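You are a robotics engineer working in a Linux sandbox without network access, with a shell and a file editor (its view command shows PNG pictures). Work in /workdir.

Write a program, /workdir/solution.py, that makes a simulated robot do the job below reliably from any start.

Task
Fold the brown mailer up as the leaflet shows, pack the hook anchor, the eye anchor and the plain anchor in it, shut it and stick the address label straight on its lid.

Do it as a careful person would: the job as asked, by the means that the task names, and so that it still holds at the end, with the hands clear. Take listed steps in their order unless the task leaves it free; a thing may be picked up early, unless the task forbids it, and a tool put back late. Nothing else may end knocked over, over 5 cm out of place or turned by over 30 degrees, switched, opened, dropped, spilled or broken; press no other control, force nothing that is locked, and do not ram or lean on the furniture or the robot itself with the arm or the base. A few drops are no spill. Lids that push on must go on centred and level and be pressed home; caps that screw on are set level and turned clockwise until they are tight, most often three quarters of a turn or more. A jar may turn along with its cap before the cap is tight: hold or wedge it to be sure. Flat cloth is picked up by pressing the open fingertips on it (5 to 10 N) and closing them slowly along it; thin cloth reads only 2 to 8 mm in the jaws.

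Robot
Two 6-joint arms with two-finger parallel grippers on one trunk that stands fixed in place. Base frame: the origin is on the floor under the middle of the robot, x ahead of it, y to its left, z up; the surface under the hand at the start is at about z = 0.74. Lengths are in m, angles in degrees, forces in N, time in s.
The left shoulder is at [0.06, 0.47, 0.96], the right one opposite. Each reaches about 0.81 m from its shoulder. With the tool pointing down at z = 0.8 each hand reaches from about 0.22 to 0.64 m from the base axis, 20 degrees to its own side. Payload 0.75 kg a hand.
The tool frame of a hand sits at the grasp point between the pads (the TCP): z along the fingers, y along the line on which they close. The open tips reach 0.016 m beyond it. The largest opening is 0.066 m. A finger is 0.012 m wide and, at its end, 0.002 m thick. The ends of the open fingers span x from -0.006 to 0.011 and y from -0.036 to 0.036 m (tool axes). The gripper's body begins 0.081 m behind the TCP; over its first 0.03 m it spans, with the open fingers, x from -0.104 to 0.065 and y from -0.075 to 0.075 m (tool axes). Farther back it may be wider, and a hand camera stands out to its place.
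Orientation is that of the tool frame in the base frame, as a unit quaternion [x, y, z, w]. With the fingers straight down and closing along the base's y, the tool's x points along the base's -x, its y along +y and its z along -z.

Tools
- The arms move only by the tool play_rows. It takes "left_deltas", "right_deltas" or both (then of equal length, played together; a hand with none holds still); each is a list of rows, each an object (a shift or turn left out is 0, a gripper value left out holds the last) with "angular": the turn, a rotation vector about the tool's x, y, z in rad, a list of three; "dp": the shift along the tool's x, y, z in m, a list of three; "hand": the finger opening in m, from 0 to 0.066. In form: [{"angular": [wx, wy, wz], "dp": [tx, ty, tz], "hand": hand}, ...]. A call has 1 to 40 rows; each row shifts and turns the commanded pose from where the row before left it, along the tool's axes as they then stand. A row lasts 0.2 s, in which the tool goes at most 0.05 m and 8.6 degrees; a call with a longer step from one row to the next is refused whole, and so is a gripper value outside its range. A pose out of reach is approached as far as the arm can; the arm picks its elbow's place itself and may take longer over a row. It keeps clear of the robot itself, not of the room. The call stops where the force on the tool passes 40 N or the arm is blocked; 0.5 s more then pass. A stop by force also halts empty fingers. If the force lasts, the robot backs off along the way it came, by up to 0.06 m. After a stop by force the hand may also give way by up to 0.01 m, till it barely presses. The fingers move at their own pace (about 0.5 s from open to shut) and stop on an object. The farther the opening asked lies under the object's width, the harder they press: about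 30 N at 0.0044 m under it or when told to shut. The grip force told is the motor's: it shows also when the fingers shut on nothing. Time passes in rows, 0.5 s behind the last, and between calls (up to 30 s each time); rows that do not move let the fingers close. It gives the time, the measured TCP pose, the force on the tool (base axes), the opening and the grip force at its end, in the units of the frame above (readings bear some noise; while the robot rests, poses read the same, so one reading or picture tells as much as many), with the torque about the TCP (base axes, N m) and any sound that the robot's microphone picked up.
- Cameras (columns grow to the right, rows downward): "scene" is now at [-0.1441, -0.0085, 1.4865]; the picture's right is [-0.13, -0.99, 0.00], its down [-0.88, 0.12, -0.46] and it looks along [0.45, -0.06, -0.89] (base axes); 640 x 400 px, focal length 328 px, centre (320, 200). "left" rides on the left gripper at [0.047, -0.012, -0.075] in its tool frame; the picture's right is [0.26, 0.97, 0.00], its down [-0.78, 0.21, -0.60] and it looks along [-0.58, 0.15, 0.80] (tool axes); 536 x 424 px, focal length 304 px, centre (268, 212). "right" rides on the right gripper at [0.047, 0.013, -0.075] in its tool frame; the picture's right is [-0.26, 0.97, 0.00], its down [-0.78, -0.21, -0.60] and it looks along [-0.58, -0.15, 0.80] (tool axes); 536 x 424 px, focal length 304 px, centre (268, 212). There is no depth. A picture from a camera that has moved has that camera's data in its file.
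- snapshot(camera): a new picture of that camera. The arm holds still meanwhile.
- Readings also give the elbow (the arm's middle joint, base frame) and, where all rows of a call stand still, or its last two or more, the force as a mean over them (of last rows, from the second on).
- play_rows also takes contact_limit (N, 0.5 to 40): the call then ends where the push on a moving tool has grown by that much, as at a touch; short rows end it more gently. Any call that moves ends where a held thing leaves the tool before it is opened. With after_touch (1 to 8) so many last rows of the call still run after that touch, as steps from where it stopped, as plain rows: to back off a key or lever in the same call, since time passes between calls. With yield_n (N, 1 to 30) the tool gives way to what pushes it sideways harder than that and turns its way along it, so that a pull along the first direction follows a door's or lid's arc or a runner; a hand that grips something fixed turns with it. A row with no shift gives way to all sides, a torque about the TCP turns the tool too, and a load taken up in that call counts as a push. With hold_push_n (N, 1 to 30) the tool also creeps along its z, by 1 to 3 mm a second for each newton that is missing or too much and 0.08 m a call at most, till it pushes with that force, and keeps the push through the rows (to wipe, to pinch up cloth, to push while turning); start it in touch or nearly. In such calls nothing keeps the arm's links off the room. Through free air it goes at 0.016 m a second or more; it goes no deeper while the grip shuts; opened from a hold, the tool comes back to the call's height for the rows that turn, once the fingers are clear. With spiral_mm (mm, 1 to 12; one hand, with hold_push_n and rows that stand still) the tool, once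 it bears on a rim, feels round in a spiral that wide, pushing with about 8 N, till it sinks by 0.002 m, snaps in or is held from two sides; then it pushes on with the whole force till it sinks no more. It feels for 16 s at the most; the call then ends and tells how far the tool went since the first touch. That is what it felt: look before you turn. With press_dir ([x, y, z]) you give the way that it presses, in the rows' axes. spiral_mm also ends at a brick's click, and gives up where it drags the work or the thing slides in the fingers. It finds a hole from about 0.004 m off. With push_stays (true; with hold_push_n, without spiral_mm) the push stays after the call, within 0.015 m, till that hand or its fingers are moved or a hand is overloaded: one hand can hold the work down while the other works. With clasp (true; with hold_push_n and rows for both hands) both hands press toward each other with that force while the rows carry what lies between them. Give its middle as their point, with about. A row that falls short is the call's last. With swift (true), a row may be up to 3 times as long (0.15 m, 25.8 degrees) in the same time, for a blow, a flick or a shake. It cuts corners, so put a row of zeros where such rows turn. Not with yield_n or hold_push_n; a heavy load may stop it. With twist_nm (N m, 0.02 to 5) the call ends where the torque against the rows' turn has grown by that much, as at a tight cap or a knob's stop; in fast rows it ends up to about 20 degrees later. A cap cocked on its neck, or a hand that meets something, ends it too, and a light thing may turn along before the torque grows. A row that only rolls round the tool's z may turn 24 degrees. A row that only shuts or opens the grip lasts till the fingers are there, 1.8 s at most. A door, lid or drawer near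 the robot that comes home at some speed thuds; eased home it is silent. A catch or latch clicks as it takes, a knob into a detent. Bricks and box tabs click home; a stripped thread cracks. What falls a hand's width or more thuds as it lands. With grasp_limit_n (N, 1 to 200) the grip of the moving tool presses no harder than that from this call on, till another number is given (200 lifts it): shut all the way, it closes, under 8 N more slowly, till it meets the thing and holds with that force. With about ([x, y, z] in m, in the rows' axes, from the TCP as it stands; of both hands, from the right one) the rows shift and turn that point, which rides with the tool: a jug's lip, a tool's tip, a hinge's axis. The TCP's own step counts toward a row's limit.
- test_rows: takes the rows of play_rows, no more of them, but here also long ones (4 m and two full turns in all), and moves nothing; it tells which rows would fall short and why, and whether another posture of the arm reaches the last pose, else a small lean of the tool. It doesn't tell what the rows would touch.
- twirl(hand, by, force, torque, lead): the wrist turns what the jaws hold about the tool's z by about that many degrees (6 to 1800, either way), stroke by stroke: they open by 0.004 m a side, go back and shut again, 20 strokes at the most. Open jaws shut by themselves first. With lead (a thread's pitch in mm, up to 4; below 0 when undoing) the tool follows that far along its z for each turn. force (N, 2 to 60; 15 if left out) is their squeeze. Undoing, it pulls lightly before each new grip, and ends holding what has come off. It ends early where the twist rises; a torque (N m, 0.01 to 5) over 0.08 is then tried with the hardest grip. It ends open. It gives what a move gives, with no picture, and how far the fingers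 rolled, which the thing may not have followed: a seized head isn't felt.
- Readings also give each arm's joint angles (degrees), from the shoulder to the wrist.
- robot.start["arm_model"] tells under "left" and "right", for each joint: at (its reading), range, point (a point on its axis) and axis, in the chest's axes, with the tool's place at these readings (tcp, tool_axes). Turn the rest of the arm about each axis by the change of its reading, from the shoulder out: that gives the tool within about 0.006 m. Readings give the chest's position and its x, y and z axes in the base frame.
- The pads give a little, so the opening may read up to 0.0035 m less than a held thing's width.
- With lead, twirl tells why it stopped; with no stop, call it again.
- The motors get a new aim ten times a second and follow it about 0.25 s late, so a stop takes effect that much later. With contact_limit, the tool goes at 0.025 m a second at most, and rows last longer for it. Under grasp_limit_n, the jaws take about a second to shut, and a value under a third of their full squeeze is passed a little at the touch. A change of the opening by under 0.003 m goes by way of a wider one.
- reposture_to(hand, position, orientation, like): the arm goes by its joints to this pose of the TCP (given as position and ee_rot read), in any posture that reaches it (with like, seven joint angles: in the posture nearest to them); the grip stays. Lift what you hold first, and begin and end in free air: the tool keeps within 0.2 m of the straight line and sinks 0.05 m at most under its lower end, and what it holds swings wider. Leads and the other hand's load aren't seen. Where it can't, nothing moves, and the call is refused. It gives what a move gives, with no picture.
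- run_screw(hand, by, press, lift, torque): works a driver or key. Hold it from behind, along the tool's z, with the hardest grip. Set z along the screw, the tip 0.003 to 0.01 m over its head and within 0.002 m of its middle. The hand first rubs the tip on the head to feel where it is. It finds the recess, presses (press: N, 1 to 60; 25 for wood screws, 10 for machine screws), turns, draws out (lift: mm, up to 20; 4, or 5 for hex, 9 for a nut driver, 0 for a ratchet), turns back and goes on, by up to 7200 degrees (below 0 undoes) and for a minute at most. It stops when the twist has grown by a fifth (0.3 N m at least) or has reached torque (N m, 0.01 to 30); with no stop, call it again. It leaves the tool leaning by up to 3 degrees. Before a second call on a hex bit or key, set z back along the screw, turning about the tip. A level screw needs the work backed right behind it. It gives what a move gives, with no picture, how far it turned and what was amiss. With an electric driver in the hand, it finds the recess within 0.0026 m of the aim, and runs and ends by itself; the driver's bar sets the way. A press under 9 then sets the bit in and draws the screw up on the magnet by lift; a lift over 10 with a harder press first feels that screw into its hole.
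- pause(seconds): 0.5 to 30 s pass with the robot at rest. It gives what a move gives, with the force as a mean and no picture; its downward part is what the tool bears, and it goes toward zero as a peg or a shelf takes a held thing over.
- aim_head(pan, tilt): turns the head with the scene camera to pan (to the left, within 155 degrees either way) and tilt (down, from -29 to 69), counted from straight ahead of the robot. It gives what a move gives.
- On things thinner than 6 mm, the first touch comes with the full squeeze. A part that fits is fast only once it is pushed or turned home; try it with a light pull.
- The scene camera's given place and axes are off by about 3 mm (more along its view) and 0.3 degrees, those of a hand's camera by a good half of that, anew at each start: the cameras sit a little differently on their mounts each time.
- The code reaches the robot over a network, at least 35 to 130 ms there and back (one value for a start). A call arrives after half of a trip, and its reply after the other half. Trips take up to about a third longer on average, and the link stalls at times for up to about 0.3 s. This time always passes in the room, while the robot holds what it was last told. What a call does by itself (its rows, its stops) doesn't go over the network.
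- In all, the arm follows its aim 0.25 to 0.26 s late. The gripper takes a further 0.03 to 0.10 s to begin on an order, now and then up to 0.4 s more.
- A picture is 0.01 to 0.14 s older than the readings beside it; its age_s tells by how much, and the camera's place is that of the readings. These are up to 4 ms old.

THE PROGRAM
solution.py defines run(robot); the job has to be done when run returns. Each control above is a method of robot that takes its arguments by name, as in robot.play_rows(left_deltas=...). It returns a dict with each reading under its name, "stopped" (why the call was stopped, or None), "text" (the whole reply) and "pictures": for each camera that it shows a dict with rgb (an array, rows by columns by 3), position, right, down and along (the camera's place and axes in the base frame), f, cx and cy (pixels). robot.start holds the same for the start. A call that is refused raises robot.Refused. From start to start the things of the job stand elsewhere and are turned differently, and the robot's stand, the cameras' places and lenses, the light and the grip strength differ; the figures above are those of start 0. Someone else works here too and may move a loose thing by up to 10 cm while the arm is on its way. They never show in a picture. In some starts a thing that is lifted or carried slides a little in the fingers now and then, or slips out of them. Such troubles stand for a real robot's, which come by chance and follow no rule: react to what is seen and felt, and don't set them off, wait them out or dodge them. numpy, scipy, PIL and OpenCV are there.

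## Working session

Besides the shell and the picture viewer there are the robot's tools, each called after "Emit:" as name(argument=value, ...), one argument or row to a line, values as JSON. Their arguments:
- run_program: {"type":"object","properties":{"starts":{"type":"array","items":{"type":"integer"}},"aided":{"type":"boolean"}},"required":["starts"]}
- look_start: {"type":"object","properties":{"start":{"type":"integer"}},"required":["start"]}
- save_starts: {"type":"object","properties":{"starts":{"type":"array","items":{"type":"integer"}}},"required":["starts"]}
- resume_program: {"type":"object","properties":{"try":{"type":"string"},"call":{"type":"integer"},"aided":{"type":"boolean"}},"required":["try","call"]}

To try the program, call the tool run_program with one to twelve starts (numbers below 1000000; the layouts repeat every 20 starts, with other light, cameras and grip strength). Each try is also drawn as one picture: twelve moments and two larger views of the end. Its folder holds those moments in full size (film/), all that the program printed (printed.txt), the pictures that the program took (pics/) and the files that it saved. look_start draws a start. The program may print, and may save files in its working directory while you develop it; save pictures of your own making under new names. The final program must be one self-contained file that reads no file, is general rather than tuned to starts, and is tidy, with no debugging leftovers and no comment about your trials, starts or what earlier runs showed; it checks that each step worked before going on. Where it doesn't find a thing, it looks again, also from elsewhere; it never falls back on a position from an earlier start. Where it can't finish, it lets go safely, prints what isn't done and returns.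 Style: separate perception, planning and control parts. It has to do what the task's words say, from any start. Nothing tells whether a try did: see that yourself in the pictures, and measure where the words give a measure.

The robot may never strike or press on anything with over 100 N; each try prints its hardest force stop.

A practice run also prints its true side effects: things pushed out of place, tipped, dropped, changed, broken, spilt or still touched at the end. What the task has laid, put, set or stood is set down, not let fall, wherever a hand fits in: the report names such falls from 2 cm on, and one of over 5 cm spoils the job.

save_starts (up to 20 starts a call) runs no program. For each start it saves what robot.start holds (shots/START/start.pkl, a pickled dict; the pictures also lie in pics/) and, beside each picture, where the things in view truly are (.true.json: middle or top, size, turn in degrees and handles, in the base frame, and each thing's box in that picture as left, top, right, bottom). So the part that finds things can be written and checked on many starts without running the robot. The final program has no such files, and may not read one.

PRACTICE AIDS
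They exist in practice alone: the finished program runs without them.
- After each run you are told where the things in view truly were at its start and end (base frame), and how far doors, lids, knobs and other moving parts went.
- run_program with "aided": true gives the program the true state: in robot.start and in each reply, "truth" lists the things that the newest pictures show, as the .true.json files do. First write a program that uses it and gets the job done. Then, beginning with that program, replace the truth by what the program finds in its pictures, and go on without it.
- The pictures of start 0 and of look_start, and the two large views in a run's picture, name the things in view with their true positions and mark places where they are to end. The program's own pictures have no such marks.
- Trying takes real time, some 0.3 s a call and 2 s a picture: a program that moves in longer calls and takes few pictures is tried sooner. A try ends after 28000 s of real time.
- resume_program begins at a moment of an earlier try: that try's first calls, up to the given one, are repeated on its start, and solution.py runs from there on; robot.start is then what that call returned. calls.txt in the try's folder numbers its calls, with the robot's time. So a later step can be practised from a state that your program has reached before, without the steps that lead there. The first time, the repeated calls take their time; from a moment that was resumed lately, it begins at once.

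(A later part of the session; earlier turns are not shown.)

```bash
cd /workdir; cat src/c_plan.py
```

```text
# ======================================================================================
# Planning: the hands' manoeuvres
# ======================================================================================

# A way point of the fingertips' midpoint; what is left out stays as it was. Speed is in
# mm a row, and force is what the tips are to exert there.
Way = namedtuple('Way', 'p R gap speed force', defaults=(None,) * 5)

# A manoeuvre of one hand, with the sign of its wrist's bend: the ways to where it looks,
# from there close to the work, of the work itself and away from it.
Plan = namedtuple('Plan', 'side wrist hover near work leave', defaults=((),) * 3)

OPEN = 66.0
LET_UP = Way(force=0 * Z)


def still(rows):
    return [Way()] * rows


def backed(pose, distance):
    """Where the fingertips are when drawn back along the fingers."""
    return pose.p - distance * pose.R[:, 2]


def outward(side, tilt, roll, azimuth=0):
    """A hand that leans out to its own side, or by the azimuth toward the robot."""
    away = cos(azimuth) * side * V - sin(azimuth) * U
    return turn(np.cross(Z, away), tilt) @ turn(Z, side * roll) @ tool(Z, side * U)


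def astride(side, tilt, pitch=0):
    """A hand that closes across a side wall, with its housing away from the lid."""
    return turn(V, pitch) @ tool(lean(side * V, tilt), -V)


def plan_park(side):
    """Out of the scene camera's view, in the base frame."""
    return Plan(side, 1, [Way(vec(330, side * 420, 1000), tool(Z, V), OPEN, force=0 * Z)])


def plan_views(side):
    """Looks at the flat blank from three ways, by which the arm's joints are gauged."""
    views = (((-10, 130, 110), (0, 0.25, 1), V), ((10, 120, 70), (0.25, 0.7, 1), side * U),
             ((45, 130, 85), (0, 0.5, 1), V))
    flip = vec(1, side, 1)
    return [Plan(side, 1, [Way(flip * p, tool(flip * back, closing), OPEN)]) for p, back, closing in views]


def plan_inspections(side):
    """Looks at one side of the mailer from several ways."""
    return [Plan(side, 1, [Way(vec(u, side * v, z), outward(side, tilt, 0), OPEN)])
            for u, v, z, tilt in ((0, 175, 140, 20), (20, 200, 220, 30), (-30, 210, 130, 5))]


def plan_hold(side, u, v, tilt, closing=-V):
    """Holds the card down with the shut fingertips."""
    R = tool(lean(side * V, tilt), closing)
    return Plan(side, 1, [Way(vec(u, v, 95), R, OPEN)], [Way(vec(u, v, 70), gap=0), Way(vec(u, v, 20))],
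                [Way(vec(u, v, 5), speed=5), Way(force=-18 * Z)],
                [LET_UP, Way(vec(u, v, 70), speed=20), Way(vec(u, v, 95), gap=OPEN)])


def plan_side_hold(side):
    """The other hand holds the base down while a side is worked on."""
    return {RIGHT: plan_hold(LEFT, -13, 42, 25), LEFT: plan_hold(RIGHT, -13, -35, 20)}[side]


def plan_nip(side, u, edge, angle, closing, tilt):
    """Bends up a flat edge: one fingertip stands on the card, the other presses on its rim."""
    out, heel, start = side * V, vec(u, side * (edge - 61), CARD), -2.6

    def way(bend, span, height=0, **more):
        R = turn(np.cross(out, Z), bend)
        return Way(heel + R @ out * span / 2 + height * Z, R @ tool(lean(-U, tilt), closing), **more)

    return Plan(
        side, 1, [way(start, OPEN, 70, gap=OPEN), way(start, OPEN, 18)], [way(start, OPEN, 8)],
        [way(start, OPEN, 1, speed=3), Way(force=-15 * Z), way(start, 61, gap=52), *still(3),
         *[way(bend, 60.5) for bend in steps(start, angle, 3)], *still(20)],
        [Way(gap=OPEN), Way(), LET_UP, way(angle, 70, 22, speed=8), way(angle / 2, 62, 75)])


def plan_ear_nip(end):
    return plan_nip(RIGHT, 80 * end, 148, 28, V, 10 if end == BACK else 0)


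def plan_side_nip(side):
    return plan_nip(side, -6, INNER_END, 38, -V, 10)


# A wall's angle, its ear's, and the slant of the hand on the ear, while the wall is raised.
WALL_STATIONS = {
    FRONT: [(15, 45, 15), (30, 44, 25), (50, 32, 35), (70, 20, 45), (90, -4, 55), (110, -20, 55),
            (130, -28, 55), (156, -28, 55)],
    BACK: [(20, 42, 35), (35, 30, 35), (50, 18, 35), (70, 5, 35), (90, 0, 35), (110, -5, 35),
           (130, -15, 35), (145, -23, 35), (161, -33, 35)]}


EAR_GRIPS = {FRONT: (-80, 23), BACK: (80, 23)}     # u, and the way from the ear's crease
WALL_PUSH = {FRONT: 0, BACK: 5}
WALL_WAIT = {FRONT: 6, BACK: 20}


def ear_grip(end, wall, ear, slant):
    place, (u, radius) = folded(('ear', end, RIGHT), {WALLS[end]: wall, ('ear', end, RIGHT): ear}), EAR_GRIPS[end]
    return place @ Pose(vec(u, -EAR_V - radius, CARD / 2), tool(end * sin(slant) * U - cos(slant) * V, Z))


def plan_ear_scoop(end, bend=12):
    """Slips a finger under a wall's bent-up right ear, lifts the ear and pinches it."""
    first, gap, low = WALL_STATIONS[end][0], 36, 26 * sin(min(bend, 15))
    R, (u, depth) = ear_grip(end, first[0] + (5 if end == BACK else 0), 45, first[2]).R, EAR_GRIPS[end]

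    def way(angle, radius, height=0, **more):
        finger = turn(-U, angle) @ vec(0, -radius, height) + vec(u, -EAR_V, CARD / 2)
        return Way(finger + R[:, 1] * gap / 2, R, **more)

    return Plan(
        RIGHT, -end, [way(0, 65, 90, gap=gap), way(0, 65, 16)], [way(0, 65, low + 2)],
        [way(0, 62, low, speed=3), way(0, 48, low, speed=3),
         *[way(angle, radius, -1.5, speed=6) for angle, radius in ((15, 45), (30, 38), (45, depth + 1))],
         Way(ear_grip(end, 0, 48, 0).p, gap=4, speed=4), Way(*ear_grip(end, *first), 0, 4), *still(2)])


def plan_ear_pinch(end, wall, ear):
    """Pinches the right ear of a wall that is already part of the way up."""
    grip = ear_grip(end, wall, ear, np.interp(wall, (45, 70), (70, 45)))
    return Plan(RIGHT, -end, [Way(backed(grip, 60) + 30 * Z, grip.R, OPEN), Way(backed(grip, 55))],
                [Way(backed(grip, 35), gap=36)], [Way(grip.p, speed=8), Way(gap=0), *still(2)])


def plan_wall(end, start=15):
    """Swings a wall by its pinched ear so far over that it springs back to upright."""
    slant = WALL_STATIONS[end][-1][2]
    push = WALL_PUSH[end] * turn(V, -end * 150) @ Z
    ways = [Way(*ear_grip(end, *station), speed=4, force=push * (station[0] > 120))
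            for station in WALL_STATIONS[end] if station[0] > min(start + 10, 80)]
    back = [Way(*ear_grip(end, wall, ear, slant), speed=6) for wall, ear in ((130, -20), (110, -10), (90, 0))]
    return Plan(RIGHT, -end, [ways[0]._replace(gap=0)], ways[:2], ways[2:],
                [LET_UP, Way(gap=14), Way(), *back, Way(gap=30), Way(), Way(backed(back[-1], 50), speed=10)])


def plan_ear(end, side):
    """Sweeps an ear into the box with the shut fingers, far enough for it to stay across."""
    angles = (-15, 30, 60, 90, 125, 150)
    table = {FRONT: ((5, 0, -5, -10, -10, -10), (40, 40, 40, 38, 35, 35), (24, 13, 6, 5, 6, 6)),
             BACK: ((0, 0, 10, 10, 20, 25), (45, 45, 45, 45, 50, 50), (22, 11, 7, 5, 3, 4))}[end]

    def way(angle, speed):
        azimuth, tilt, behind = (np.interp(angle, angles, row) for row in table)
        swung = turn(Z, side * end * angle) @ vec(end * behind, side * 44, 16)
        return Way(vec(end * WALL_U, side * EAR_V, 0) + swung, outward(side, tilt, -60, azimuth),
                   speed=speed)

    start, out = way(-18, 9), side * V
    back = [way(angle, 15) for angle in (125, 100, 75, 60)]
    return Plan(
        side, -1, [Way(start.p + 30 * out + 80 * Z, start.R, 0), Way(start.p + 30 * out + 25 * Z)],
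        [Way(start.p + 12 * out + 8 * Z), Way(start.p)],
        [way(angle, 9) for angle in (0, 15, 30, 45, 60, 75, 90, 108, 125, 138, 150)],
        back + [Way(back[-1].p + 35 * out + 40 * Z), *plan_ear_view(side).hover])


def plan_ear_view(side):
    return Plan(side, -1, [Way(vec(0, side * 190, 90), outward(side, 43, -60), OPEN)])


def plan_erect(side):
    """Pushes both walls upright from behind, so that their ears sink below the side's top."""
    def way(u, v, z, speed=None):
        return Way(vec(u, side * v, z), speed=speed)

    return Plan(
        side, -1, [Way(vec(-85, side * 170, 110), outward(side, 45, -60), 0)], [],
        [way(-88, 125, 65), way(-85, 86, 40, 15), way(-62, 86, 40, 4), Way(), way(-78, 90, 42, 8),
         way(-80, 165, 90), way(0, 195, 125), way(135, 175, 115), way(125, 118, 110),
         way(56, 118, 112, 8), Way(), way(90, 125, 112, 8), way(90, 190, 120)])


GRIP_U = -8             # where along a side wall it is handled


def finger_way(side, v, z, R, gap, speed=None, inner=False):
    """The way that puts the outer, or the inner, fingertip at a place across a side."""
    return Way(vec(GRIP_U, side * v, z) + (-1 if inner else 1) * side * R[:, 1] * gap / 2, R, gap, speed)


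def plan_side_scoop(side):
    """Slips a finger under a side's bent-up end and stands the whole side up."""
    R = astride(side, 33)

    def way(angle, radius, speed):
        return finger_way(side, SIDE_V + radius * cos(angle) + 1.5 * sin(angle),
                          1.5 + radius * sin(angle) - 1.5 * cos(angle), R, OPEN, speed)

    return Plan(
        side, -1, [finger_way(side, 230, z, R, OPEN) for z in (70, 25)],
        [finger_way(side, 228, 4, R, OPEN, 10)],
        [finger_way(side, 208, 4, R, OPEN, 4), way(8, 108, 6), way(15, 108, 6),
         *[way(angle, 106, 10) for angle in (25, 35, 45, 55, 65, 75, 83, 90)], *still(20)],
        [way(75, 106, 15), way(60, 106, 15), way(45, 106, 15), way(42, 135, 15)])


def plan_side_roll(side, outer=39, top=0, inner=15):
    """Rolls a side, which stands at these angles, over the ears and down inside."""
    def way(v, z, tilt, gap, speed=6):
        R = outward(side, tilt, np.interp(v, (110, 190), (-90, -70)))
        return finger_way(side, v, z, R, gap, speed, inner=True)

    def behind(angle):
        """A finger behind the inner panel, or behind the outer one if the side is curled."""
        places = fold({('outer', side): angle, ('top', side): top, ('inner', side): inner})
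        if top + inner > 60:
            _, v, z = places['outer', side](vec(0, side * (SIDE_V + 44), -1))
            return finger_way(side, side * v, z, outward(side, 40, -72), OPEN, 8)
        _, v, z = places['inner', side](vec(0, side * (INNER_V + 38), -4))
        return way(side * v, z, 25, 52, 10)

    # The inner fingertip's place, the hand's tilt and the gap, by how far the side is curled.
    curling = {20: (83, 98, 25, 52), 45: (68, 88, 25, 52), 60: (58, 76, 25, 54), 90: (50, 62, 25, 57),
               110: (51, 45, 21, 54), 135: (55, 28, 16, 50), 145: (62, 19, 12, 43), 160: (76, 22, 8, 28),
               175: (89, 30, 5, 12)}
    start = behind(outer - 12)
    return Plan(
        side, 1, [way(190, 140, 15, OPEN, 20), way(200, 110, 20, OPEN, 20)],
        [start._replace(p=start.p + 40 * Z + 28 * side * V, speed=20), start],
        [*map(behind, steps(outer - 12, 90, 12)),
         *[way(*station) for curl, station in curling.items() if curl > min(top + inner, 80)],
         Way(vec(GRIP_U, side * 95, 30), astride(side, 5), 0), *still(2)],
        [way(76, 35, 8, 34)._replace(force=0 * Z), way(48, 50, 21, OPEN, 10), way(45, 95, 25, OPEN, 10),
         *plan_inspections(side)[0].hover])


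def plan_side_lock(side, force):
    """Pinches a rolled side and rocks the hand, which wipes the tabs down into their slots."""
    return Plan(
        side, 1, [Way(vec(GRIP_U, side * 95, 33), astride(side, 6), 13, 6)], [],
        [Way(gap=0), *still(3), Way(force=-force * Z), Way(R=astride(side, 0)), Way(R=astride(side, -7)),
         Way()],
        [Way(gap=14, force=0 * Z), Way(R=astride(side, 0), gap=26),
         Way(vec(GRIP_U, side * 95, 90), speed=15), *plan_inspections(side)[0].hover])


def plan_seat(side):
    """Presses a rolled side wall down on its top."""
    return Plan(side, 1, [Way(vec(GRIP_U, side * 95, 90), astride(side, 8), OPEN)],
                [Way(vec(GRIP_U, side * 92, 70), astride(side, 5), 3), Way()],
                [Way(vec(GRIP_U, side * 91, 61), speed=4), Way(force=-26 * Z), Way()],
                [LET_UP, Way(vec(GRIP_U, side * 95, 110))])


def plan_carry(side, path):
    """Pinches a rolled side wall and slides the mailer through poses in its own frame."""
    grip = Pose(vec(GRIP_U, side * 95, 34), astride(side, 0))
    return Plan(side, 1, [Way(grip.p + 56 * Z, grip.R, OPEN)],
                [Way(grip.p + 36 * Z, gap=26), Way(grip.p, speed=15)],
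                [Way(gap=0), *still(2), *[Way(*pose @ grip, speed=12) for pose in path], Way()],
                [Way(gap=26), Way(), Way(path[-1](grip.p + 56 * Z), speed=15)])


def plan_drag(side, press, path):
    """Presses on the card at a pose and slides the mailer through poses in its own frame."""
    points = [pose(press.p) for pose in [WORLD, *path]]
    ways = [Way(b, speed=8, force=-7 * Z + 3.5 * at_most(b - a, 1)) for a, b in zip(points, points[1:])]
    return Plan(side, 1, [Way(press.p + 90 * Z, press.R, OPEN)],
                [Way(press.p + 60 * Z, gap=0), Way(press.p + 12 * Z)],
                [Way(press.p, speed=4), Way(force=-7 * Z), *ways, Way(), Way(force=-7 * Z)],
                [LET_UP, Way(points[-1] + 90 * Z, speed=20)])


def plan_pick(R, height):
    """Grips an anchor, in its own frame, whose axis lies at this height."""
    grip, back = vec(0, 0, max(height - 6, 3.5)), -R[:, 2]
    return Plan(RIGHT, 1, [Way(vec(25, 0, 100) + 30 * R[:, 0], R, OPEN)],
                [Way(grip + 35 * back, gap=36), Way(grip + 14 * back, speed=10)],
                [Way(grip, speed=4), Way(gap=0), *still(2)],
                [Way(grip + 20 * Z, speed=8), Way(grip + 80 * Z)])


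# Where each anchor's middle is laid (toward the lid, and toward its head), and how far the
# hand leans from the lid for it.
BERTHS = {'hook': (29, 8, 26), 'eye': (-12, 8, 2), 'plain': (8, -25, 15)}


def plan_put(anchor, closing, head):
    """Lays an anchor in the box, with its head toward the side `head`."""
    u, v, tilt = BERTHS[anchor.name]
    R, p = tool(lean(-U, tilt), closing), vec(u, head * (v + GRIP - anchor.length / 2), 7)
    back = -R[:, 2]
    return Plan(RIGHT, 1, [Way(vec(-25, -260, 90), R), Way(vec(-25, -170, 90)), Way(p + 85 * back),
                           Way(p + 30 * back, speed=15)],
                [Way(p + 10 * back, speed=8)], [Way(p, speed=3), Way()],
                [Way(gap=24), Way(), Way(p + 40 * back, speed=10), Way(p + 95 * back),
                 Way(vec(-25, -170, 100)), Way(vec(-25, -260, 110))])


def plan_put_back(pick):
    """Sets an anchor down again where it was picked."""
    grip, R = pick.work[0].p, pick.hover[0].R
    return Plan(RIGHT, 1, [Way(grip + 80 * Z, R)], [Way(grip + 20 * Z)], [Way(grip, speed=4), Way()],
                [Way(gap=36), Way(), Way(grip - 60 * R[:, 2], speed=10)])


def plan_peek():
    """Looks down into the open mailer."""
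    return Plan(RIGHT, 1, [Way(vec(-25, -170, 150), tool(lean(-U, 10), -V), OPEN), Way(vec(-10, -12, 150))],
                leave=[Way(vec(-25, -200, 150))])


def lid_angles(tilt, wings=0, flap=0):
    """Crease angles with the lid tilted from upright toward shut."""
    back = np.interp(tilt, (-30, -6, 5), (60, 84, 90))
    return {'back': back, 'lid': tilt + 90 - back, 'flap': flap,
            ('wing', LEFT): wings, ('wing', RIGHT): wings}


def plan_wing_bend(side, tilt):
    """Pinches a wing of the lid and bends it in; the two hands take turns at going far."""
    def grip(angle):
        return folded(('wing', side), lid_angles(tilt, angle)) @ Pose(
            vec(LID_U + 72, side * (WING_V + 28), CARD / 2), tool(cos(25) * U + sin(25) * side * V, -side * Z))

    angles = {LEFT: (20, 45, 50, 50, 50, 50, 85, 116, 116, 85, 58),
              RIGHT: (20, 50, 85, 116, 116, 85, 58, 58, 58, 58, 58)}[side]
    start = grip(0)
    return Plan(side, 1, [Way(backed(start, 60) + 20 * side * V, start.R, OPEN)],
                [Way(backed(start, 40), gap=40), Way(start.p, speed=15)],
                [Way(gap=0), *still(2), Way(force=-6 * Z), *[Way(*grip(a), speed=5) for a in angles]],
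                [Way(gap=30, force=0 * Z), Way(), Way(backed(grip(58), 50), speed=15),
                 Way(vec(20, side * 200, 220), outward(side, 30, 0))])


def plan_flap(tilt):
    """Pinches the tuck flap and bends it, but no more than leaves it the spring that holds
    the lid shut."""
    def grip(angle):
        return folded('flap', lid_angles(tilt, 0, angle)) @ Pose(
            vec(FLAP_U + 24, -40, CARD / 2), tool(cos(25) * U - sin(25) * V, Z))

    start = grip(0)
    return Plan(RIGHT, 1, [Way(vec(40, -130, 240), start.R, OPEN), Way(backed(start, 42))],
                [Way(start.p, gap=40, speed=15)],
                [Way(gap=0), *still(2), Way(force=-7 * Z),
                 *[Way(*grip(a), speed=5) for a in steps(0, 108, 15)], *still(20)],
                [*[Way(*grip(a), speed=8) for a in (90, 75, 58)], Way(gap=30, force=0 * Z), Way(),
                 Way(backed(grip(58), 45), speed=15), Way(backed(grip(58), 45) - 150 * V)])


def plan_wing_squeeze(side, tilt):
    """Squeezes a bent wing flat against the lid, so that it springs back to just past square."""
    def way(angle):
        places = fold(lid_angles(tilt, angle))
        point = places['lid'].inv(places['wing', side](vec(LID_U + 56, side * (WING_V + 34), -1)))
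        gap = point[2] + np.interp(angle, (110, 150), (13, 2))
        hand = Pose(point - gap / 2 * Z, tool(cos(62) * U + sin(62) * side * V, -side * Z))
        return Way(*places['lid'] @ hand, gap, 5)

    start = way(55)
    return Plan(side, 1, [Way(vec(40, side * 180, 200), outward(side, 40, 0), OPEN),
                          Way(backed(start, 45), start.R)],
                [Way(backed(start, 15), gap=start.gap, speed=10)],
                [*map(way, (55, 65, 80, 95, 110, 130, 150, 165)), Way(gap=4), *still(15)],
                [*map(way, (150, 130, 110, 90)), Way(backed(way(90), 40), speed=15),
                 Way(vec(20, side * 210, 200), outward(side, 30, 0))])


def plan_shut(tilt):
    """Swings the lid down with one finger behind it and one bending the flap in, then
    presses it home."""
    def hand(pitch):
        return turn(V, -pitch) @ tool(lean(-V, 18), -U)

    def cage(lid, flap, pitch, gap):
        point = folded('flap', lid_angles(lid, 0, flap))(vec(FLAP_U + 30, -10, 0))
        return Way(point - hand(pitch)[:, 1] * (gap / 2 + 1), hand(pitch), gap, 5)

    def press(lid, pitch, gap):
        point = folded('lid', lid_angles(lid))(vec(FLAP_U - 32, -10, 0))
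        return Way(point + hand(pitch)[:, 1] * (gap / 2 + 1), hand(pitch), gap, 4)

    swing = ((tilt, 60, -4, 48), (5, 72, -4, 48), (15, 86, -4, 46), (25, 99, -4, 42), (35, 106, 0, 36),
             (50, 108, 10, 37), (60, 108, 18, 38), (66, 107, 22, 38), (71, 104, 24, 39))
    swing = [swing[0], *[station for station in swing[1:] if station[0] > tilt + 3]]
    start, end = cage(*swing[0]), press(90, 0, 60)
    return Plan(RIGHT, 1, [Way(vec(50, -150, 225), hand(0), 48)],
                [start._replace(p=backed(start, 20), speed=25)],
                [*[cage(*station) for station in swing], press(72, 5, 45), press(76, 0, 60),
                 press(82, 0, 60), end, Way(force=-10 * Z), Way()],
                [LET_UP, Way(end.p + 15 * Z, speed=4), Way(end.p + 50 * Z), Way(vec(-20, -190, 150))])


LID_TOP = 59.5
LABEL_SPOT = planar(0, -20)
LABEL_DIP, LABEL_AHEAD = 37, 27     # how a peeled label hangs, and its middle from the fingertips
SHOWN = vec(-14, -20, 125)          # where the fingertips hold it to be looked at


def dipping(angle):
    """A hand that points along x and down, and closes from above and below."""
    return tool(sin(angle) * Z - cos(angle) * U, -Z)


def plan_peel():
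    """Pinches the label's free end, in the label's frame, and peels it up off the feeder."""
    return Plan(LEFT, -1, [Way(vec(-44, 0, 90), dipping(33), OPEN), Way(vec(-48, 0, 30))],
                [Way(vec(-43, 0, 16), gap=30, speed=10), Way(vec(-42, 0, 0), speed=8)],
                [Way(vec(-28, 0, 0), speed=5), Way(gap=0), *still(2)],
                [Way(vec(x, 0, z), speed=5) for x, z in ((-30, 12), (-36, 28), (-46, 48), (-60, 70))])


def plan_show():
    """The left hand holds the label over the lid, and the right hand's camera looks at it."""
    return (Plan(LEFT, -1, [Way(SHOWN + vec(0, 170, 15), dipping(32)), Way(SHOWN)]),
            Plan(RIGHT, 1, [Way(vec(35, -55, 175), outward(RIGHT, 12, 0), OPEN)]))


def plan_lay(held):
    """Lays the label on the lid far end first; `held` is how it lies off in the fingers."""
    site = LABEL_SPOT @ held.inv
    R = site.R @ dipping(32)
    path = [site(vec(u, 0, z)) for u, z in ((-14, 110), (-14, 99), (-20, 88), (-24, 77), (-26, 67))]
    end = path[-1] - 4 * R[:, 1]
    return Plan(LEFT, -1, [Way(path[0] + 12 * Z, R)], [Way(path[0], speed=6)],
                [Way(p, speed=3) for p in path[1:]],
                [Way(end, gap=8), Way(), Way(end - 15 * site.R[:, 0], speed=3),
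                 Way(end - 28 * site.R[:, 0] + 8 * Z, speed=3), Way(vec(-45, 60, 140)), Way(vec(-30, 200, 160))])


def dab(u, force):
    return [LET_UP, Way(LABEL_SPOT(vec(u, 0, LID_TOP + 6)), speed=10),
            Way(LABEL_SPOT(vec(u, 0, LID_TOP)), speed=4), Way(force=-force * Z), Way()]


def lifted(u):
    return [LET_UP, Way(LABEL_SPOT(vec(u, 0, LID_TOP + 7)), speed=7)]


def plan_tack():
    """Presses the laid part of the label on, and holds it while the other hand lets go."""
    R = outward(RIGHT, 38, 0, -15)
    return Plan(RIGHT, 1, [Way(LABEL_SPOT(vec(35, -50, 120)), R, 0)],
                [Way(LABEL_SPOT(vec(25, 0, 75)), speed=15)],
                dab(25, 8) + lifted(25) + dab(2, 10), lifted(2) + [Way(LABEL_SPOT(vec(10, -20, 100)))])


def plan_smooth():
    """Presses the label on all over, from its far end."""
    work = []
    for gap in (10, 38):
        for u in steps(44, -35, 10):
            work += [Way(gap=gap), *dab(u, 11), *lifted(u)]
    return Plan(RIGHT, 1, [Way(LABEL_SPOT(vec(35, 0, 100)), astride(RIGHT, 0), 10)],
                [Way(LABEL_SPOT(vec(35, 0, 70)), speed=15)], work, [Way(vec(-20, -190, 150))])


# ======================================================================================
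# Planning: where on the table the mailer is worked on
# ======================================================================================

MOUNTING_PLATE = Block(on_table(0, 0), vec(180, 700), 90)       # the robot's own
JOINT_MARGIN = vec(3, 4, 18, 7, 6, 7)


def stations(plan):
    """The fingertips' poses, gaps and forces along a plan."""
    last, result = Way(gap=0, force=0 * Z), []
    for way in (*plan.hover, *plan.near, *plan.work, *plan.leave):
        last = Way(*(old if new is None else new for old, new in zip(last, way)))
        if way.p is not None or way.R is not None or way.force is not None:
            result.append((Pose(last.p, last.R), last.gap, last.force))
    return result


def poses_of(plan, frame=WORLD):
    return [frame @ pose for pose, _, _ in stations(plan)]


def reachable(side, wrist, poses, margin=JOINT_MARGIN):
    q = postures(side, poses[0]).get(wrist)
    return allowed(q, margin) and follow(side, q, poses, margin) is not None


def within_reach(plan, frame):
    """Whether the arm can follow a plan, and is never told to push into its own stand."""
    if not reachable(plan.side, plan.wrist, poses_of(plan, frame)):
        return False
    for pose, gap, force in stations(plan):
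        q = postures(plan.side, frame @ pose)[plan.wrist]
        command = forward(plan.side, q + give(plan.side, q, frame.R @ force))
        if MOUNTING_PLATE.distance(command(hand_points(gap))).min() < 5:
            return False
    return True


def swept(plans):
    """Points that the hands pass through."""
    return np.vstack([pose(hand_points(gap)) for plan in plans for pose, gap, _ in stations(plan)])


def card_points(angles):
    places = fold(angles)
    return np.vstack([places[name](np.linspace(a, b, 2 + int(np.linalg.norm(b - a) / 15)))
                      for name in NAMES for a, b, _ in MARKS[name]])


def clearance(points, obstacles):
    return min(obstacle.distance(points).min() for obstacle in obstacles)


def choose_site(here, wish, angles, plans, obstacles, tolerance):
    """A place near the wished one with room and reach for the plans; None if here will do."""
    card, hands = card_points(angles), swept(plans)
    hands = hands[(hands[:, 2] < 105) & (np.linalg.norm(hands[:, :2], axis=1) > 110)]
    hands = np.vstack([np.unique(np.round(hands / 3) * 3, axis=0), 0 * Z])

    def detour(site):
        return np.sum(np.r_[(site.p - wish.p)[:2] / (30, 45), wrap(site.yaw - wish.yaw) / 10] ** 2)

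    def crowding(site):
        room = min(clearance(site(card), obstacles),
                   clearance(site(hands), [*obstacles, MOUNTING_PLATE]))
        return (max(16 - room, 0) / 4) ** 2

    def fits(site):
        return all(within_reach(plan, site) for plan in plans)

    best, least = None, crowding(here) + detour(here) / 2 - tolerance if fits(here) else 30
    sites = [on_table(wish.p[0] + x, wish.p[1] + y, wish.yaw + yaw) for x in range(-48, 49, 12)
             for y in range(-72, 73, 12) for yaw in range(-20, 21, 5)]
    for site in sorted(sites, key=detour):
        if detour(site) >= least:
            break
        cost = detour(site) + crowding(site)
        if cost < least and fits(site):
            best, least = site, cost
    return best


def choose_route(start, goal, angles, obstacles):
    """Poses by which the mailer slides to the goal: straight, or by a place to turn at."""
    card = card_points(angles)
    middle = planar(*(card.min(0) + card.max(0))[:2] * 0.3)

    def route(*via):
        poses = [pose @ middle for pose in (start, *via, goal)]
        return [pose @ middle.inv for pose in in_steps(poses, 25, 6)]

    def room(poses):
        return min(clearance(pose(card), obstacles) for pose in poses)

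    enough = min(room([start, goal]) - 2, 8)
    if room(route()) >= enough:
        return route()
    pivots = [goal.p + vec(x, y, 0) for x in range(-30, 61, 30) for y in range(-90, 61, 30)]
    routes = [route(Pose(p, start.R), Pose(p, goal.R)) for p in pivots]
    return max(routes, key=lambda poses: min(room(poses), enough) - 0.1 * len(poses))


def choose_presses(route, obstacles):
    """Where the hands press the flat blank to drag it, and how much of a route they can go."""
    spots = [vec(u, side * v, CARD) for side in HAND for u, v in (
        (0, 135), (0, 190), (-82, 120), (82, 120), (-85, 40), (85, 40), (170, 40), (175, 110))]
    upright, hand = tool(Z, V), hand_points(0)

    def fine(side, p):
        return (275 < p[0] < 520 and clearance(Pose(p, upright)(hand), obstacles) > 0
                and allowed(postures(side, Pose(p, upright)).get(1), JOINT_MARGIN))

    tracks = [np.array([pose(spot) for pose in route]) for spot in spots]
    fines = {side: np.array([[fine(side, p) for p in track] for track in tracks]) for side in HAND}
    options = []
    for a, b in product(range(len(spots)), repeat=2):
        good = fines[LEFT][a] & fines[RIGHT][b] & ((tracks[a] - tracks[b])[:, 1] > 185)
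        count, span = np.cumprod(good).sum(), np.linalg.norm(spots[a] - spots[b])
        if span > 230:
            options.append((count, -abs(span - 280), a, b))
    count, _, a, b = max(options)
    R = route[0].R.T @ upright
    return {LEFT: Pose(spots[a], R), RIGHT: Pose(spots[b], R)}, route[:count]


def choose_packing(anchor, place, height, mailer, angles):
    """The plans to pick an anchor from its place and to lay it in the mailer, or None."""
    card = mailer(card_points(angles))
    card = card[card[:, 2] > TABLE + 30]
    inward = np.sign(place.R[:, 1] @ (shoulder(RIGHT) - place.p)) * V
    options = []
    for tilt, closing, turned in product((0, 12, 24), (V, -V), (-U, U)):
        R = tool(lean(inward, tilt), closing)
        pick = plan_pick(R, height)
        put = plan_put(anchor, turned, np.sign(V @ tool(Z, turned) @ R.T @ U))
        hand, entry = place(swept([pick])), poses_of(put, mailer)[0]
        room = min(cdist(hand, card).min(), MOUNTING_PLATE.distance(hand).min() + 15)
        spin = np.degrees(np.linalg.norm(rotvec((place.R @ R).T @ entry.R)))
        if reachable(RIGHT, 1, poses_of(pick, place) + poses_of(put, mailer)):
            options.append((max(35 - room, 0) + tilt / 3 + spin / 30, len(options), (pick, put)))
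    return min(options)[2] if options else None
```

```bash
cd /workdir; cat src/c_control.py; cat src/z_dev.py
```

```text
# ======================================================================================
# Control
# ======================================================================================

class Failed(Exception):
    """A step of the job could not be done."""


JOINT_LAG = vec(0.40, 0.60, 0.58, 0.25, 0.2, 0.4)       # degrees lost to friction
JOINT_LEAD = vec(0, -0.8, -0.45, 0, 0, 0)               # degrees that make up for the usual sag


class Arm:
    """What is known of one arm; makes the rows that bring it to true poses."""

    def __init__(self, side, reading):
        self.side, self.name = side, HAND[side]
        self.offsets = np.zeros(6)      # true joint angles less the read ones
        self.bias = JOINT_LEAD          # commanded joint angles less the read ones, at rest
        self.update(reading)
        self.gap = min(self.width, OPEN)
        self.resync()
        self.unsure = False             # whether its command is only guessed

    def update(self, reading):
        name = self.name
        self.read = Pose(1000 * vec(*reading[name + '_position']),
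                         Rotation.from_quat(reading[name + '_ee_rot']).as_matrix())
        self.width = 1000 * reading[name + '_width']
        self.felt = vec(*reading[name + '_ft_force'])
        q = np.delete(reading[name + '_joint angles'], 2)
        J = jacobian(self.side, q) * np.pi / 180
        self.q = q + np.linalg.pinv(J) @ (self.read(TIP) - forward(self.side, q).p)

    def aim(self, q):
        """The command under which the joints come to rest at these readings."""
        return forward(self.side, q + self.bias) @ Pose(-TIP, np.eye(3))

    def resync(self):
        """After a stop, the arm has sagged from the pose that it took as its command."""
        self.command = self.aim(self.q)
        self.goal, self.q_goal = self.pose, self.q
        self.slack, self.force, self.unsure = np.zeros(6), np.zeros(3), True

    def is_off(self, shift, spin):
        """Whether the hand rests more than so many mm or degrees from its goal."""
        error = self.goal.inv @ self.pose
        return np.linalg.norm(error.p) > shift or np.degrees(np.linalg.norm(rotvec(error.R))) > spin

    def calibrate(self, offsets):
        self.offsets = offsets
        self.goal = forward(self.side, self.q_goal + offsets)

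    @property
    def pose(self):
        return forward(self.side, self.q + self.offsets)

    def row_to(self, goal, gap, force):
        q = inverse(self.side, goal, self.q_goal)
        if not allowed(q):
            raise Failed(f'a pose is out of the {self.name} arm\'s reach')
        q = q - self.offsets
        self.slack = np.clip(self.slack + (q - self.q_goal) / 0.08, -1, 1)
        if force.any() and np.allclose(q, self.q_goal):
            self.slack *= 0.3
        command = self.aim(q + JOINT_LAG * self.slack + give(self.side, q, force))
        step = self.command.inv @ command
        shift, spin = at_most(step.p, 49), at_most(rotvec(step.R), np.radians(8.5))
        self.command = self.command @ Pose(shift, from_rotvec(spin))
        self.goal, self.q_goal, self.gap, self.force = goal, q, gap, force
        return {'dp': (shift / 1000).tolist(), 'angular': spin.tolist(), 'hand': float(np.clip(gap / 1000, 0, 0.066))}

    def learn(self):
        """Leads the joints by what they still lack, and takes up their friction that way."""
        if not self.force.any():
            lack = self.q_goal - self.q
            self.bias = np.clip(self.bias + 0.7 * np.clip(lack, -2, 2), -4, 4)
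            self.slack = np.where(np.abs(lack) > 0.2 * JOINT_LAG, np.sign(lack), self.slack)


class Arms:
    """Moves the hands along way points given in a frame of choice."""

    SPEED, TURN_RATE, FORCE_RATE, MOST_ROWS = 35.0, 6.5, 6.0, 40
    LEAST_GAP_CHANGE = 3.2

    def __init__(self, robot):
        self.robot = robot
        self.arm = {side: Arm(side, robot.start) for side in HAND}
        self.frame = WORLD
        self.clicks = 0

    def at(self, side):
        """Where the fingertips are, by the readings."""
        return self.frame.inv @ self.arm[side].pose

    def goal(self, side):
        return self.frame.inv @ self.arm[side].goal

    def take(self, reply):
        for arm in self.arm.values():
            arm.update(reply)
        self.clicks += reply['text'].count('click')
        return reply

    def wait(self, seconds):
        self.take(self.robot.pause(seconds=seconds))

    def spelled_out(self, side, ways, count):
        """`count` way points with nothing left out, in the base frame."""
        arm, frame = self.arm[side], self.frame
        path = [Way(*arm.goal, arm.gap, None, arm.force)]
        for way in (list(ways) + [Way()] * count)[:count]:
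            last = path[-1]
            path.append(Way(last.p if way.p is None else frame(way.p),
                            last.R if way.R is None else frame.R @ way.R,
                            last.gap if way.gap is None else way.gap, way.speed or self.SPEED,
                            last.force if way.force is None else frame.R @ way.force))
        return path[1:]

    def rows(self, legs):
        """The rows that bring each hand to its next way point, all in the same time."""
        starts, count = {}, 1
        for side, way in legs.items():
            arm = self.arm[side]
            spin = rotvec(arm.goal.R.T @ way.R)
            starts[side] = arm.goal, spin, arm.gap, arm.force
            count = max(count, np.linalg.norm(way.p - arm.goal.p) / way.speed,
                        np.degrees(np.linalg.norm(spin)) / self.TURN_RATE,
                        np.linalg.norm(way.force - arm.force) / self.FORCE_RATE)
        rows = []
        for share in steps(0, 1, 1 / (count - 1e-6)):
            rows.append({})
            for side, (pose, spin, gap, force) in starts.items():
                way = legs[side]
                goal = Pose(pose.p + share * (way.p - pose.p), pose.R @ from_rotvec(share * spin))
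                jumps = max(abs(way.gap - gap) // self.LEAST_GAP_CHANGE, 1)
                rows[-1][side] = self.arm[side].row_to(
                    goal, gap + round(share * jumps) / jumps * (way.gap - gap),
                    force + share * (way.force - force))
        return rows

    def send(self, legs, **options):
        """Plays the legs. Gives None, or why they were stopped and in which leg."""
        before = {side: copy(arm) for side, arm in self.arm.items()}
        try:
            rows = [(index, row) for index, leg in enumerate(legs) for row in self.rows(leg)]
        except Failed:
            self.arm = before
            raise
        for first in range(0, len(rows), self.MOST_ROWS):
            batch = rows[first:first + self.MOST_ROWS]
            deltas = {HAND[side] + '_deltas': [row[side] for _, row in batch] for side in legs[0]}
            reply = self.take(self.robot.play_rows(**deltas, **options))
            if reply['stopped']:
                number = re.search(r'row (\d+)', reply['stopped'])
                index, row = batch[min(int(number[1]) if number else 1, len(batch)) - 1]
                for side, arm in self.arm.items():
                    arm.resync()
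                    arm.gap = 1000 * row[side]['hand'] if side in row else arm.gap
                return reply['stopped'], index
        return None

    def home_in(self, ways):
        """Makes up for rows that the robot has cut short, with hands that are in free air."""
        off = {side: way for side, way in ways.items() if self.arm[side].is_off(12, 4)}
        for side in off:
            self.arm[side].resync()
        if off and self.send([{side: way._replace(speed=12) for side, way in off.items()}]):
            return False
        for side in ways:
            self.arm[side].learn()
        return not any(self.arm[side].is_off(12, 4) for side in ways)

    def play(self, paths, learn=False, carrying=False, **options):
        """Plays way points for one or both hands together. Tells whether all were played.

        Card that slides out from between the fingers stops a call; that is played on."""
        count = max(map(len, paths.values()))
        pressing = [side for side, arm in self.arm.items() if arm.force.any()]
        full = {side: self.spelled_out(side, paths.get(side, ()), count)
                for side in {*paths, *pressing}}
        sides, first = list(paths), 0
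        for _ in range(8):
            stop = self.send([{side: full[side][i] for side in sides} for i in range(first, count)],
                             **options)
            if stop is None:
                return not learn or self.home_in({side: full[side][-1] for side in paths})
            if carrying or 'left the tool' not in stop[0]:
                break
            sides, first = list(full), first + stop[1]
        return False

    def move(self, side, *ways, **options):
        return self.play({side: ways}, **options)

    def reposture(self, side, q):
        """Goes by the joints to these true joint angles."""
        arm = self.arm[side]
        tcp = forward(side, q - arm.offsets) @ Pose(-TIP, np.eye(3))
        self.take(self.robot.reposture_to(
            hand=arm.name, position=(tcp.p / 1000).tolist(),
            orientation=Rotation.from_matrix(tcp.R).as_quat().tolist(),
            like=np.insert(q - arm.offsets, 2, 0).tolist()))
        arm.bias = JOINT_LEAD
        arm.resync()
        arm.command, arm.unsure = tcp, False

    def turn_over(self, side, q):
        """Goes to these joint angles at once, or in two swings if one would be too wide."""
        try:
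            self.reposture(side, q)
        except self.robot.Refused:
            halfway = (self.arm[side].q + q) / 2
            halfway[4] = np.copysign(max(abs(halfway[4]), 15), halfway[4])
            self.reposture(side, halfway)
            self.reposture(side, q)

    def can_go(self, side, *poses, wrist=None):
        """Whether a hand can go straight through poses, ending with this bend of the wrist."""
        arm = self.arm[side]
        q = follow(side, arm.q_goal + arm.offsets, [arm.goal] + [self.frame @ pose for pose in poses])
        return q is not None and wrist in (None, np.sign(q[4]))


# ---------------------------------------------------------------- development harness
import pickle, glob, sys, time, traceback
np.set_printoptions(precision=1,suppress=True,linewidth=200)
SH={'front wall':('F','front'),'back wall':('B','back'),'lid':('Lid','lid'),'tuck flap':('T','flap'),'left front ear':('lfe',('ear',-1,1)),'right front ear':('rfe',('ear',-1,-1)),'left back ear':('lbe',('ear',1,1)),'right back ear':('rbe',('ear',1,-1)),'left outer wall':('Lo',('outer',1)),'right outer wall':('Ro',('outer',-1)),'left wall top':('Lt',('top',1)),'right wall top':('Rt',('top',-1)),'left inner wall':('Li',('inner',1)),'right inner wall':('Ri',('inner',-1)),'left lid wing':('lw',('wing',1)),'right lid wing':('rw',('wing',-1))}
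VERBOSE=()
class Spy:
    def __init__(s,robot,n=0):
        s.r=robot; s.start=robot.start; s.n=n; s.Refused=robot.Refused; s.T={}; s.seen=set(); s.note(robot.start); s.last=robot.start
    def note(s,r):
        if 'truth' in r:
            s.seen={t['name'] for t in r['truth']}
            for t in r['truth']: s.T[t['name']]=t
    def __getattr__(s,k):
        f=getattr(s.r,k)
        def g(**a):
            try: r=f(**a)
            except s.Refused as e: print('  !! refused',k,str(e)[:300]); raise
            s.n+=1; s.note(r); s.pic=r['pictures'][a['camera']] if k=='snapshot' else None; s.last=r if 'clock' in r else s.last
            x=[l for l in r['text'].split('\n') if any(w in l for w in('short','sound','click','thud','heard'))]
            if k!='snapshot' and 'job' in LAST:
                o=f'{s.n} {k} t={s.last["clock"]:.0f}'
                for side in HAND:
                    arm=copy(LAST['job'].arms.arm[side]); arm.update(s.last); c=inverse(side,arm.command@Pose(TIP,np.eye(3)),arm.q); fr=LAST['job'].arms.frame
                    o+=f"\n   {arm.name[0]} {fr.inv(arm.pose.p)} e{fr.R.T@(arm.pose.p-arm.goal.p)} F{fr.R.T@arm.felt} w{arm.width:.1f} q{arm.q.round()} c-q{None if c is None else c-arm.q} b{arm.bias}"
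                o+='\n   '+truths(s,NAMES)+''.join(f" | {k_[:5]} {np.round(1000*vec(*t['centre']))} {t.get('yaw')} {t.get('tilt') or ''}" for k_,t in s.T.items() if k_ in s.seen and k_ in('brown mailer','orange sample tray','label feeder','address label','hook anchor','eye anchor','plain anchor'))
                open('trace.txt','a').write(o+'\n')
            if VERBOSE and k!='snapshot':
                print('     >',s.n,k,[l[:200] for l in r['text'].split('\n') if not re.match(r'(left|right)_|chest|head|clock',l)])
                for side in VERBOSE:
                    arm=LAST['job'].arms.arm[side]; arm.update(r); c=postures(side,arm.command@Pose(TIP,np.eye(3)))[np.sign(arm.q[4])]
                    print('       q',arm.q,'cmd-q',wrap(c-arm.q),'bias',arm.bias,'off',arm.offsets,'j3',r[arm.name+'_joint angles'][2])
            if r['stopped'] or x: print('  !!',s.n,(r['stopped'] or '')[:130],[l[:150] for l in x if l not in (r['stopped'] or '')])
            return r
        return g
    def box(s):
        t=s.T['brown mailer']; return on_table(1000*t['centre'][0],1000*t['centre'][1],t['yaw']+90)
CLASSES={c.__name__:c for c in (Arm,Arms,Eyes,Hands,Belief,Job,Pose,Block)}
def pack(x):
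    if isinstance(x,(Pose,Block)): return {'@nt':type(x).__name__,'v':[pack(v) for v in x]}
    if isinstance(x,dict): return {k:pack(v) for k,v in x.items()}
    if isinstance(x,list): return [pack(v) for v in x]
    if isinstance(x,(Arm,Belief)): return {'@ob':type(x).__name__,'v':pack(x.__dict__)}
    return x
def unpack(x):
    if isinstance(x,dict) and '@nt' in x: return CLASSES[x['@nt']](*map(unpack,x['v']))
    if isinstance(x,dict) and '@ob' in x: o=object.__new__(CLASSES[x['@ob']]); o.__dict__=unpack(x['v']); return o
    if isinstance(x,dict): return {k:unpack(v) for k,v in x.items()}
    if isinstance(x,list): return [unpack(v) for v in x]
    return x
def plain(o): return pack({k:({a.name for a in v} if k=='picked' else v) for k,v in o.__dict__.items() if not isinstance(v,(Spy,Arms,Eyes,Hands,Belief))})
def save(job,index):
    s=job.arms.robot
    pickle.dump(dict(arms=plain(job.arms),eyes=plain(job.eyes),job=plain(job),belief=pack(job.belief.__dict__),T=s.T,index=index),open(f'st{s.n}.pkl','wb'))
def load(robot,run_,n):
    d=pickle.load(open(glob.glob(f'/workdir/runs/{run_}*/st{n}.pkl')[0],'rb')); job=Job(Spy(robot,n)); job.arms.robot.T={**d['T'],**job.arms.robot.T}
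    for k,o in (('arms',job.arms),('eyes',job.eyes),('job',job),('belief',job.belief)): o.__dict__.update(unpack(d[k]))
    job.picked={a for a in ANCHORS if a.name in job.picked}
    return job,d['index']
def report(B,s,before=None):
    o=''
    if 'brown mailer' in s.seen:
        t=s.box(); e=t.inv@B.place; o+=f' err({e.p[0]:.1f},{e.p[1]:.1f},{e.p[2]:.1f},{e.yaw:.1f}) at({t.p[0]:.0f},{t.p[1]:.0f},{wrap(t.yaw):.0f})'
        if s.T['brown mailer']['tilt']: o+=f" TILT{s.T['brown mailer']['tilt']}"
    for k,(v,key) in SH.items():
        if 'brown mailer '+k in s.seen:
            t=s.T['brown mailer '+k]['now']; b=B.angles[key]
            if abs(t-b)>4 or (before is not None and before[key]>4.5) or (key=='back' and t>1 and before is not None and LAST.get('B')!=round(t) and not LAST.update(B=round(t))): o+=f" {v}{b:.0f}/{t:.0f}"+('?' if B.doubts[key]>5 else '')
        elif B.doubts[key]>=5 or (before is not None and before[key]>4.5): o+=f" {v}{B.angles[key]:.0f}"+('?' if B.doubts[key]>5 else '')
    return o
def squeeze(p): return {**p,'rgb':cv2.imencode('.png',np.asarray(p['rgb']))[1]}
LAST={}
_track=track
def track(*a,**k):
    LAST['fit']=f=_track(*a,**k); return f
def logged(name):
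    f=getattr(Belief,name)
    def g(self,view,*a):
        s=LAST['spy']; before=dict(self.doubts); state=pack(dict(self.__dict__)); t=time.process_time(); LAST['depth']=LAST.get('depth',0)+1
        state=pickle.loads(pickle.dumps(state))
        try: ok=f(self,view,*a)
        finally: LAST['depth']-=1
        if not LAST['depth']:
            fit=LAST['fit']; who='search' if name=='search' else CAMERAS[a[0]]
            pickle.dump(dict(pic=squeeze(s.pic),belief=state,args=pack(list(a)),T=s.T,seen=s.seen,kind=name,gap=LAST['job'].arms.arm[a[0]].width if name=='see' and a[0] else 0),open(f'v{s.n}.pkl','wb'))
            print(f"{s.n} {who} {'ok' if ok else 'NO'} {fit.score:.2f}/{fit.pieces}"+report(self,s,before)+(f' {time.process_time()-t:.0f}s' if name=='search' else ''))
        return ok
    setattr(Belief,name,g)
logged('see'); logged('search')
_play=Hands.play
def truths(s,keys):
    o=''
    for k,(v,key) in SH.items():
        if key in keys and 'brown mailer '+k in s.T: o+=f" {v}={s.T['brown mailer '+k]['now']:.0f}"+('' if 'brown mailer '+k in s.seen else '~')
    return o
SPLIT={}
def play(self,part,*plans,**k):
    caller=sys._getframe(1); key=(caller.f_code.co_name,part,len(getattr(plans[0],part)))
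    if key in SPLIT and not k.pop('piece',0):
        cuts=[0,*SPLIT[key],key[2]]
        for a,b in zip(cuts,cuts[1:]): play(self,part,*[p._replace(**{part:getattr(p,part)[a:b]}) for p in plans],**k)
        return
    try: _play(self,part,*plans,**k)
    finally:
        if part in LOGPARTS:
            A=self.arms; fr=sys._getframe(1); names=[]
            while fr and fr.f_code.co_name not in('attempt','counted'): names.append(f'{fr.f_code.co_name}:{fr.f_lineno}'); fr=fr.f_back
            o=f'{A.robot.n}   {part} {names[-1] if names else ""}'
            for p in plans:
                side=p.side; x=A.at(side).p; e=x-A.goal(side).p; F=A.frame.R.T@A.arm[side].felt
                o+=f" {HAND[side][0]}({x[0]:.0f},{x[1]:.0f},{x[2]:.0f}) e({e[0]:.1f},{e[1]:.1f},{e[2]:.1f}) F({F[0]:.0f},{F[1]:.0f},{F[2]:.0f}) w{A.arm[side].width:.1f}"
            if part=='work':
                o+=truths(A.robot,[n for n,d in self.eyes.belief.doubts.items() if d==UNKNOWN])
                if 'brown mailer' in A.robot.seen:
                    e=A.frame.inv@A.robot.box(); t=A.robot.T['brown mailer']['tilt']
                    if t or SPLIT: o+=f' box({e.p[0]:.0f},{e.p[1]:.0f},{e.yaw:.0f}) tilt{t}'
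            if part=='work' or max(np.linalg.norm(A.at(p.side).p-A.goal(p.side).p) for p in plans)>(4 if part=='near' else 12): print(o)
Hands.play=play; LOGPARTS=('work','near','hover','leave')
_resync=Arm.resync
def resync(self):
    if sys._getframe(1).f_code.co_name=='home_in': e=self.goal.inv@self.pose; print(f'  ~~ {LAST["spy"].n} {self.name} off',e.p,np.degrees(rotvec(e.R)))
    _resync(self)
Arm.resync=resync
def spy_on(name,truth):
    f=globals()[name]
    def g(view,*a,**k):
        r=f(view,*a,**k); s=LAST['spy']; score,pose=r if name=='find_anchor' else (0,r)
        if name!='find_feeder' or a:
            pickle.dump(dict(pic=squeeze(s.pic),pose=pack(view.pose),args=pack([tuple(x)[:1] if isinstance(x,Anchor) else x for x in a]),T=s.T,kind=name),open(f'f{s.n}.pkl','wb'))
        t=truth(s,a); o=''
        if pose is not None and t is not None: e=t.inv@pose; o=f'err({e.p[0]:.1f},{e.p[1]:.1f},{e.p[2]:.1f},{e.yaw:.1f})'
        if name!='find_feeder' or a or pose is None or (t is not None and np.linalg.norm(e.p)>8): print(f'{s.n} {name} {score:.2f}',None if pose is None else pose.p.round(),o)
        return r
    globals()[name]=g
def t_anchor(s,a):
    if a[0].name+' anchor' not in s.seen: return None
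    t=s.T[a[0].name+' anchor']; d=vec(cos(t['yaw']),sin(t['yaw']),0); return Pose(1000*vec(*t['centre'])+(33-a[0].length/2)*d,turn(Z,t['yaw']))
def t_label(s,a):
    if 'address label' not in s.seen: return None
    t=s.T['address label']; return Pose(1000*vec(*t['centre']),turn(Z,t['yaw']+90))
spy_on('find_anchor',t_anchor); spy_on('find_feeder',t_label); spy_on('find_label',t_label)
LAYOUT={0:(329,23),1:(250,-57),2:(304,-33),3:(285,-124),4:(264,-36),5:(300,-77),6:(348,49),7:(323,-1),8:(357,3),9:(341,50),10:(461,-1),11:(325,35),12:(310,18),13:(346,-23),14:(303,-48),15:(320,-47),16:(335,20),17:(291,-71),18:(323,-7),19:(255,-74)}
VARIANTS={}
def variant(v):
    print('variant',v)
    if v=='B': WALL_PUSH[BACK]=12
    if v in 'CD': EAR_GRIPS[BACK]=(90,17)
    if v=='D': WALL_PUSH[BACK]=10
    if v=='E': EAR_GRIPS[BACK]=(90,23); WALL_PUSH[BACK]=8; WALL_STATIONS[BACK][-1]=(168,-36,35)
    if v=='F': WALL_WAIT[BACK]=30; WALL_WAIT[FRONT]=15
def peek(s,what):
    if 'truth' not in s.start: return
    s.snapshot(camera='scene'); print(f'{s.n}   peek {what}'+truths(s,['front','back','lid',('ear',1,-1),('ear',-1,-1)]))
_wait=Arms.wait
def wait(self,seconds):
    if sys._getframe(1).f_code.co_name=='raise_wall': peek(self.robot,'swing')
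    _wait(self,seconds)
Arms.wait=wait
_lock=Job.lock_side
def lock_side(self,side,roll):
    peek(self.arms.robot,'before roll'); _lock(self,side,roll); print('   clicks',self.arms.clicks)
Job.lock_side=lock_side
def run(robot):
    if VARIANTS and not RESUME:
        c=1000*vec(*next(t for t in robot.start['truth'] if t['name']=='brown mailer')['centre'][:2])
        variant(VARIANTS.get(min(LAYOUT,key=lambda n:np.linalg.norm(c-LAYOUT[n])),'A'))
    job,first=load(robot,*RESUME) if RESUME else (Job(Spy(robot)),0)
    LAST['job']=job; s=LAST['spy']=job.arms.robot; steps_=job.steps(); summary=[]
    for index in range(first,len(steps_)):
        name,step=steps_[index]
        if UNTIL and UNTIL in name: break
        save(job,index); print(f'## {s.n} {name} t={s.last["clock"]:.0f}'); count=[0]
        def counted(): count[0]+=1; step()
        try: ok=job.attempt(name,counted)
        except Exception: traceback.print_exc(file=sys.stdout); ok=False
        if count[0]!=1 or not ok: summary.append(f'{name} x{count[0]}'+('' if ok else ' FAILED'))
        if not ok: break
    else: index+=1
    save(job,index)
    try: job.hands.park()
    except Exception as e: print(e)
    print('\n'*3+' '*2200); print('END',s.n,f'step {index}/{len(steps_)} t={s.last["clock"]:.0f}',summary)
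```

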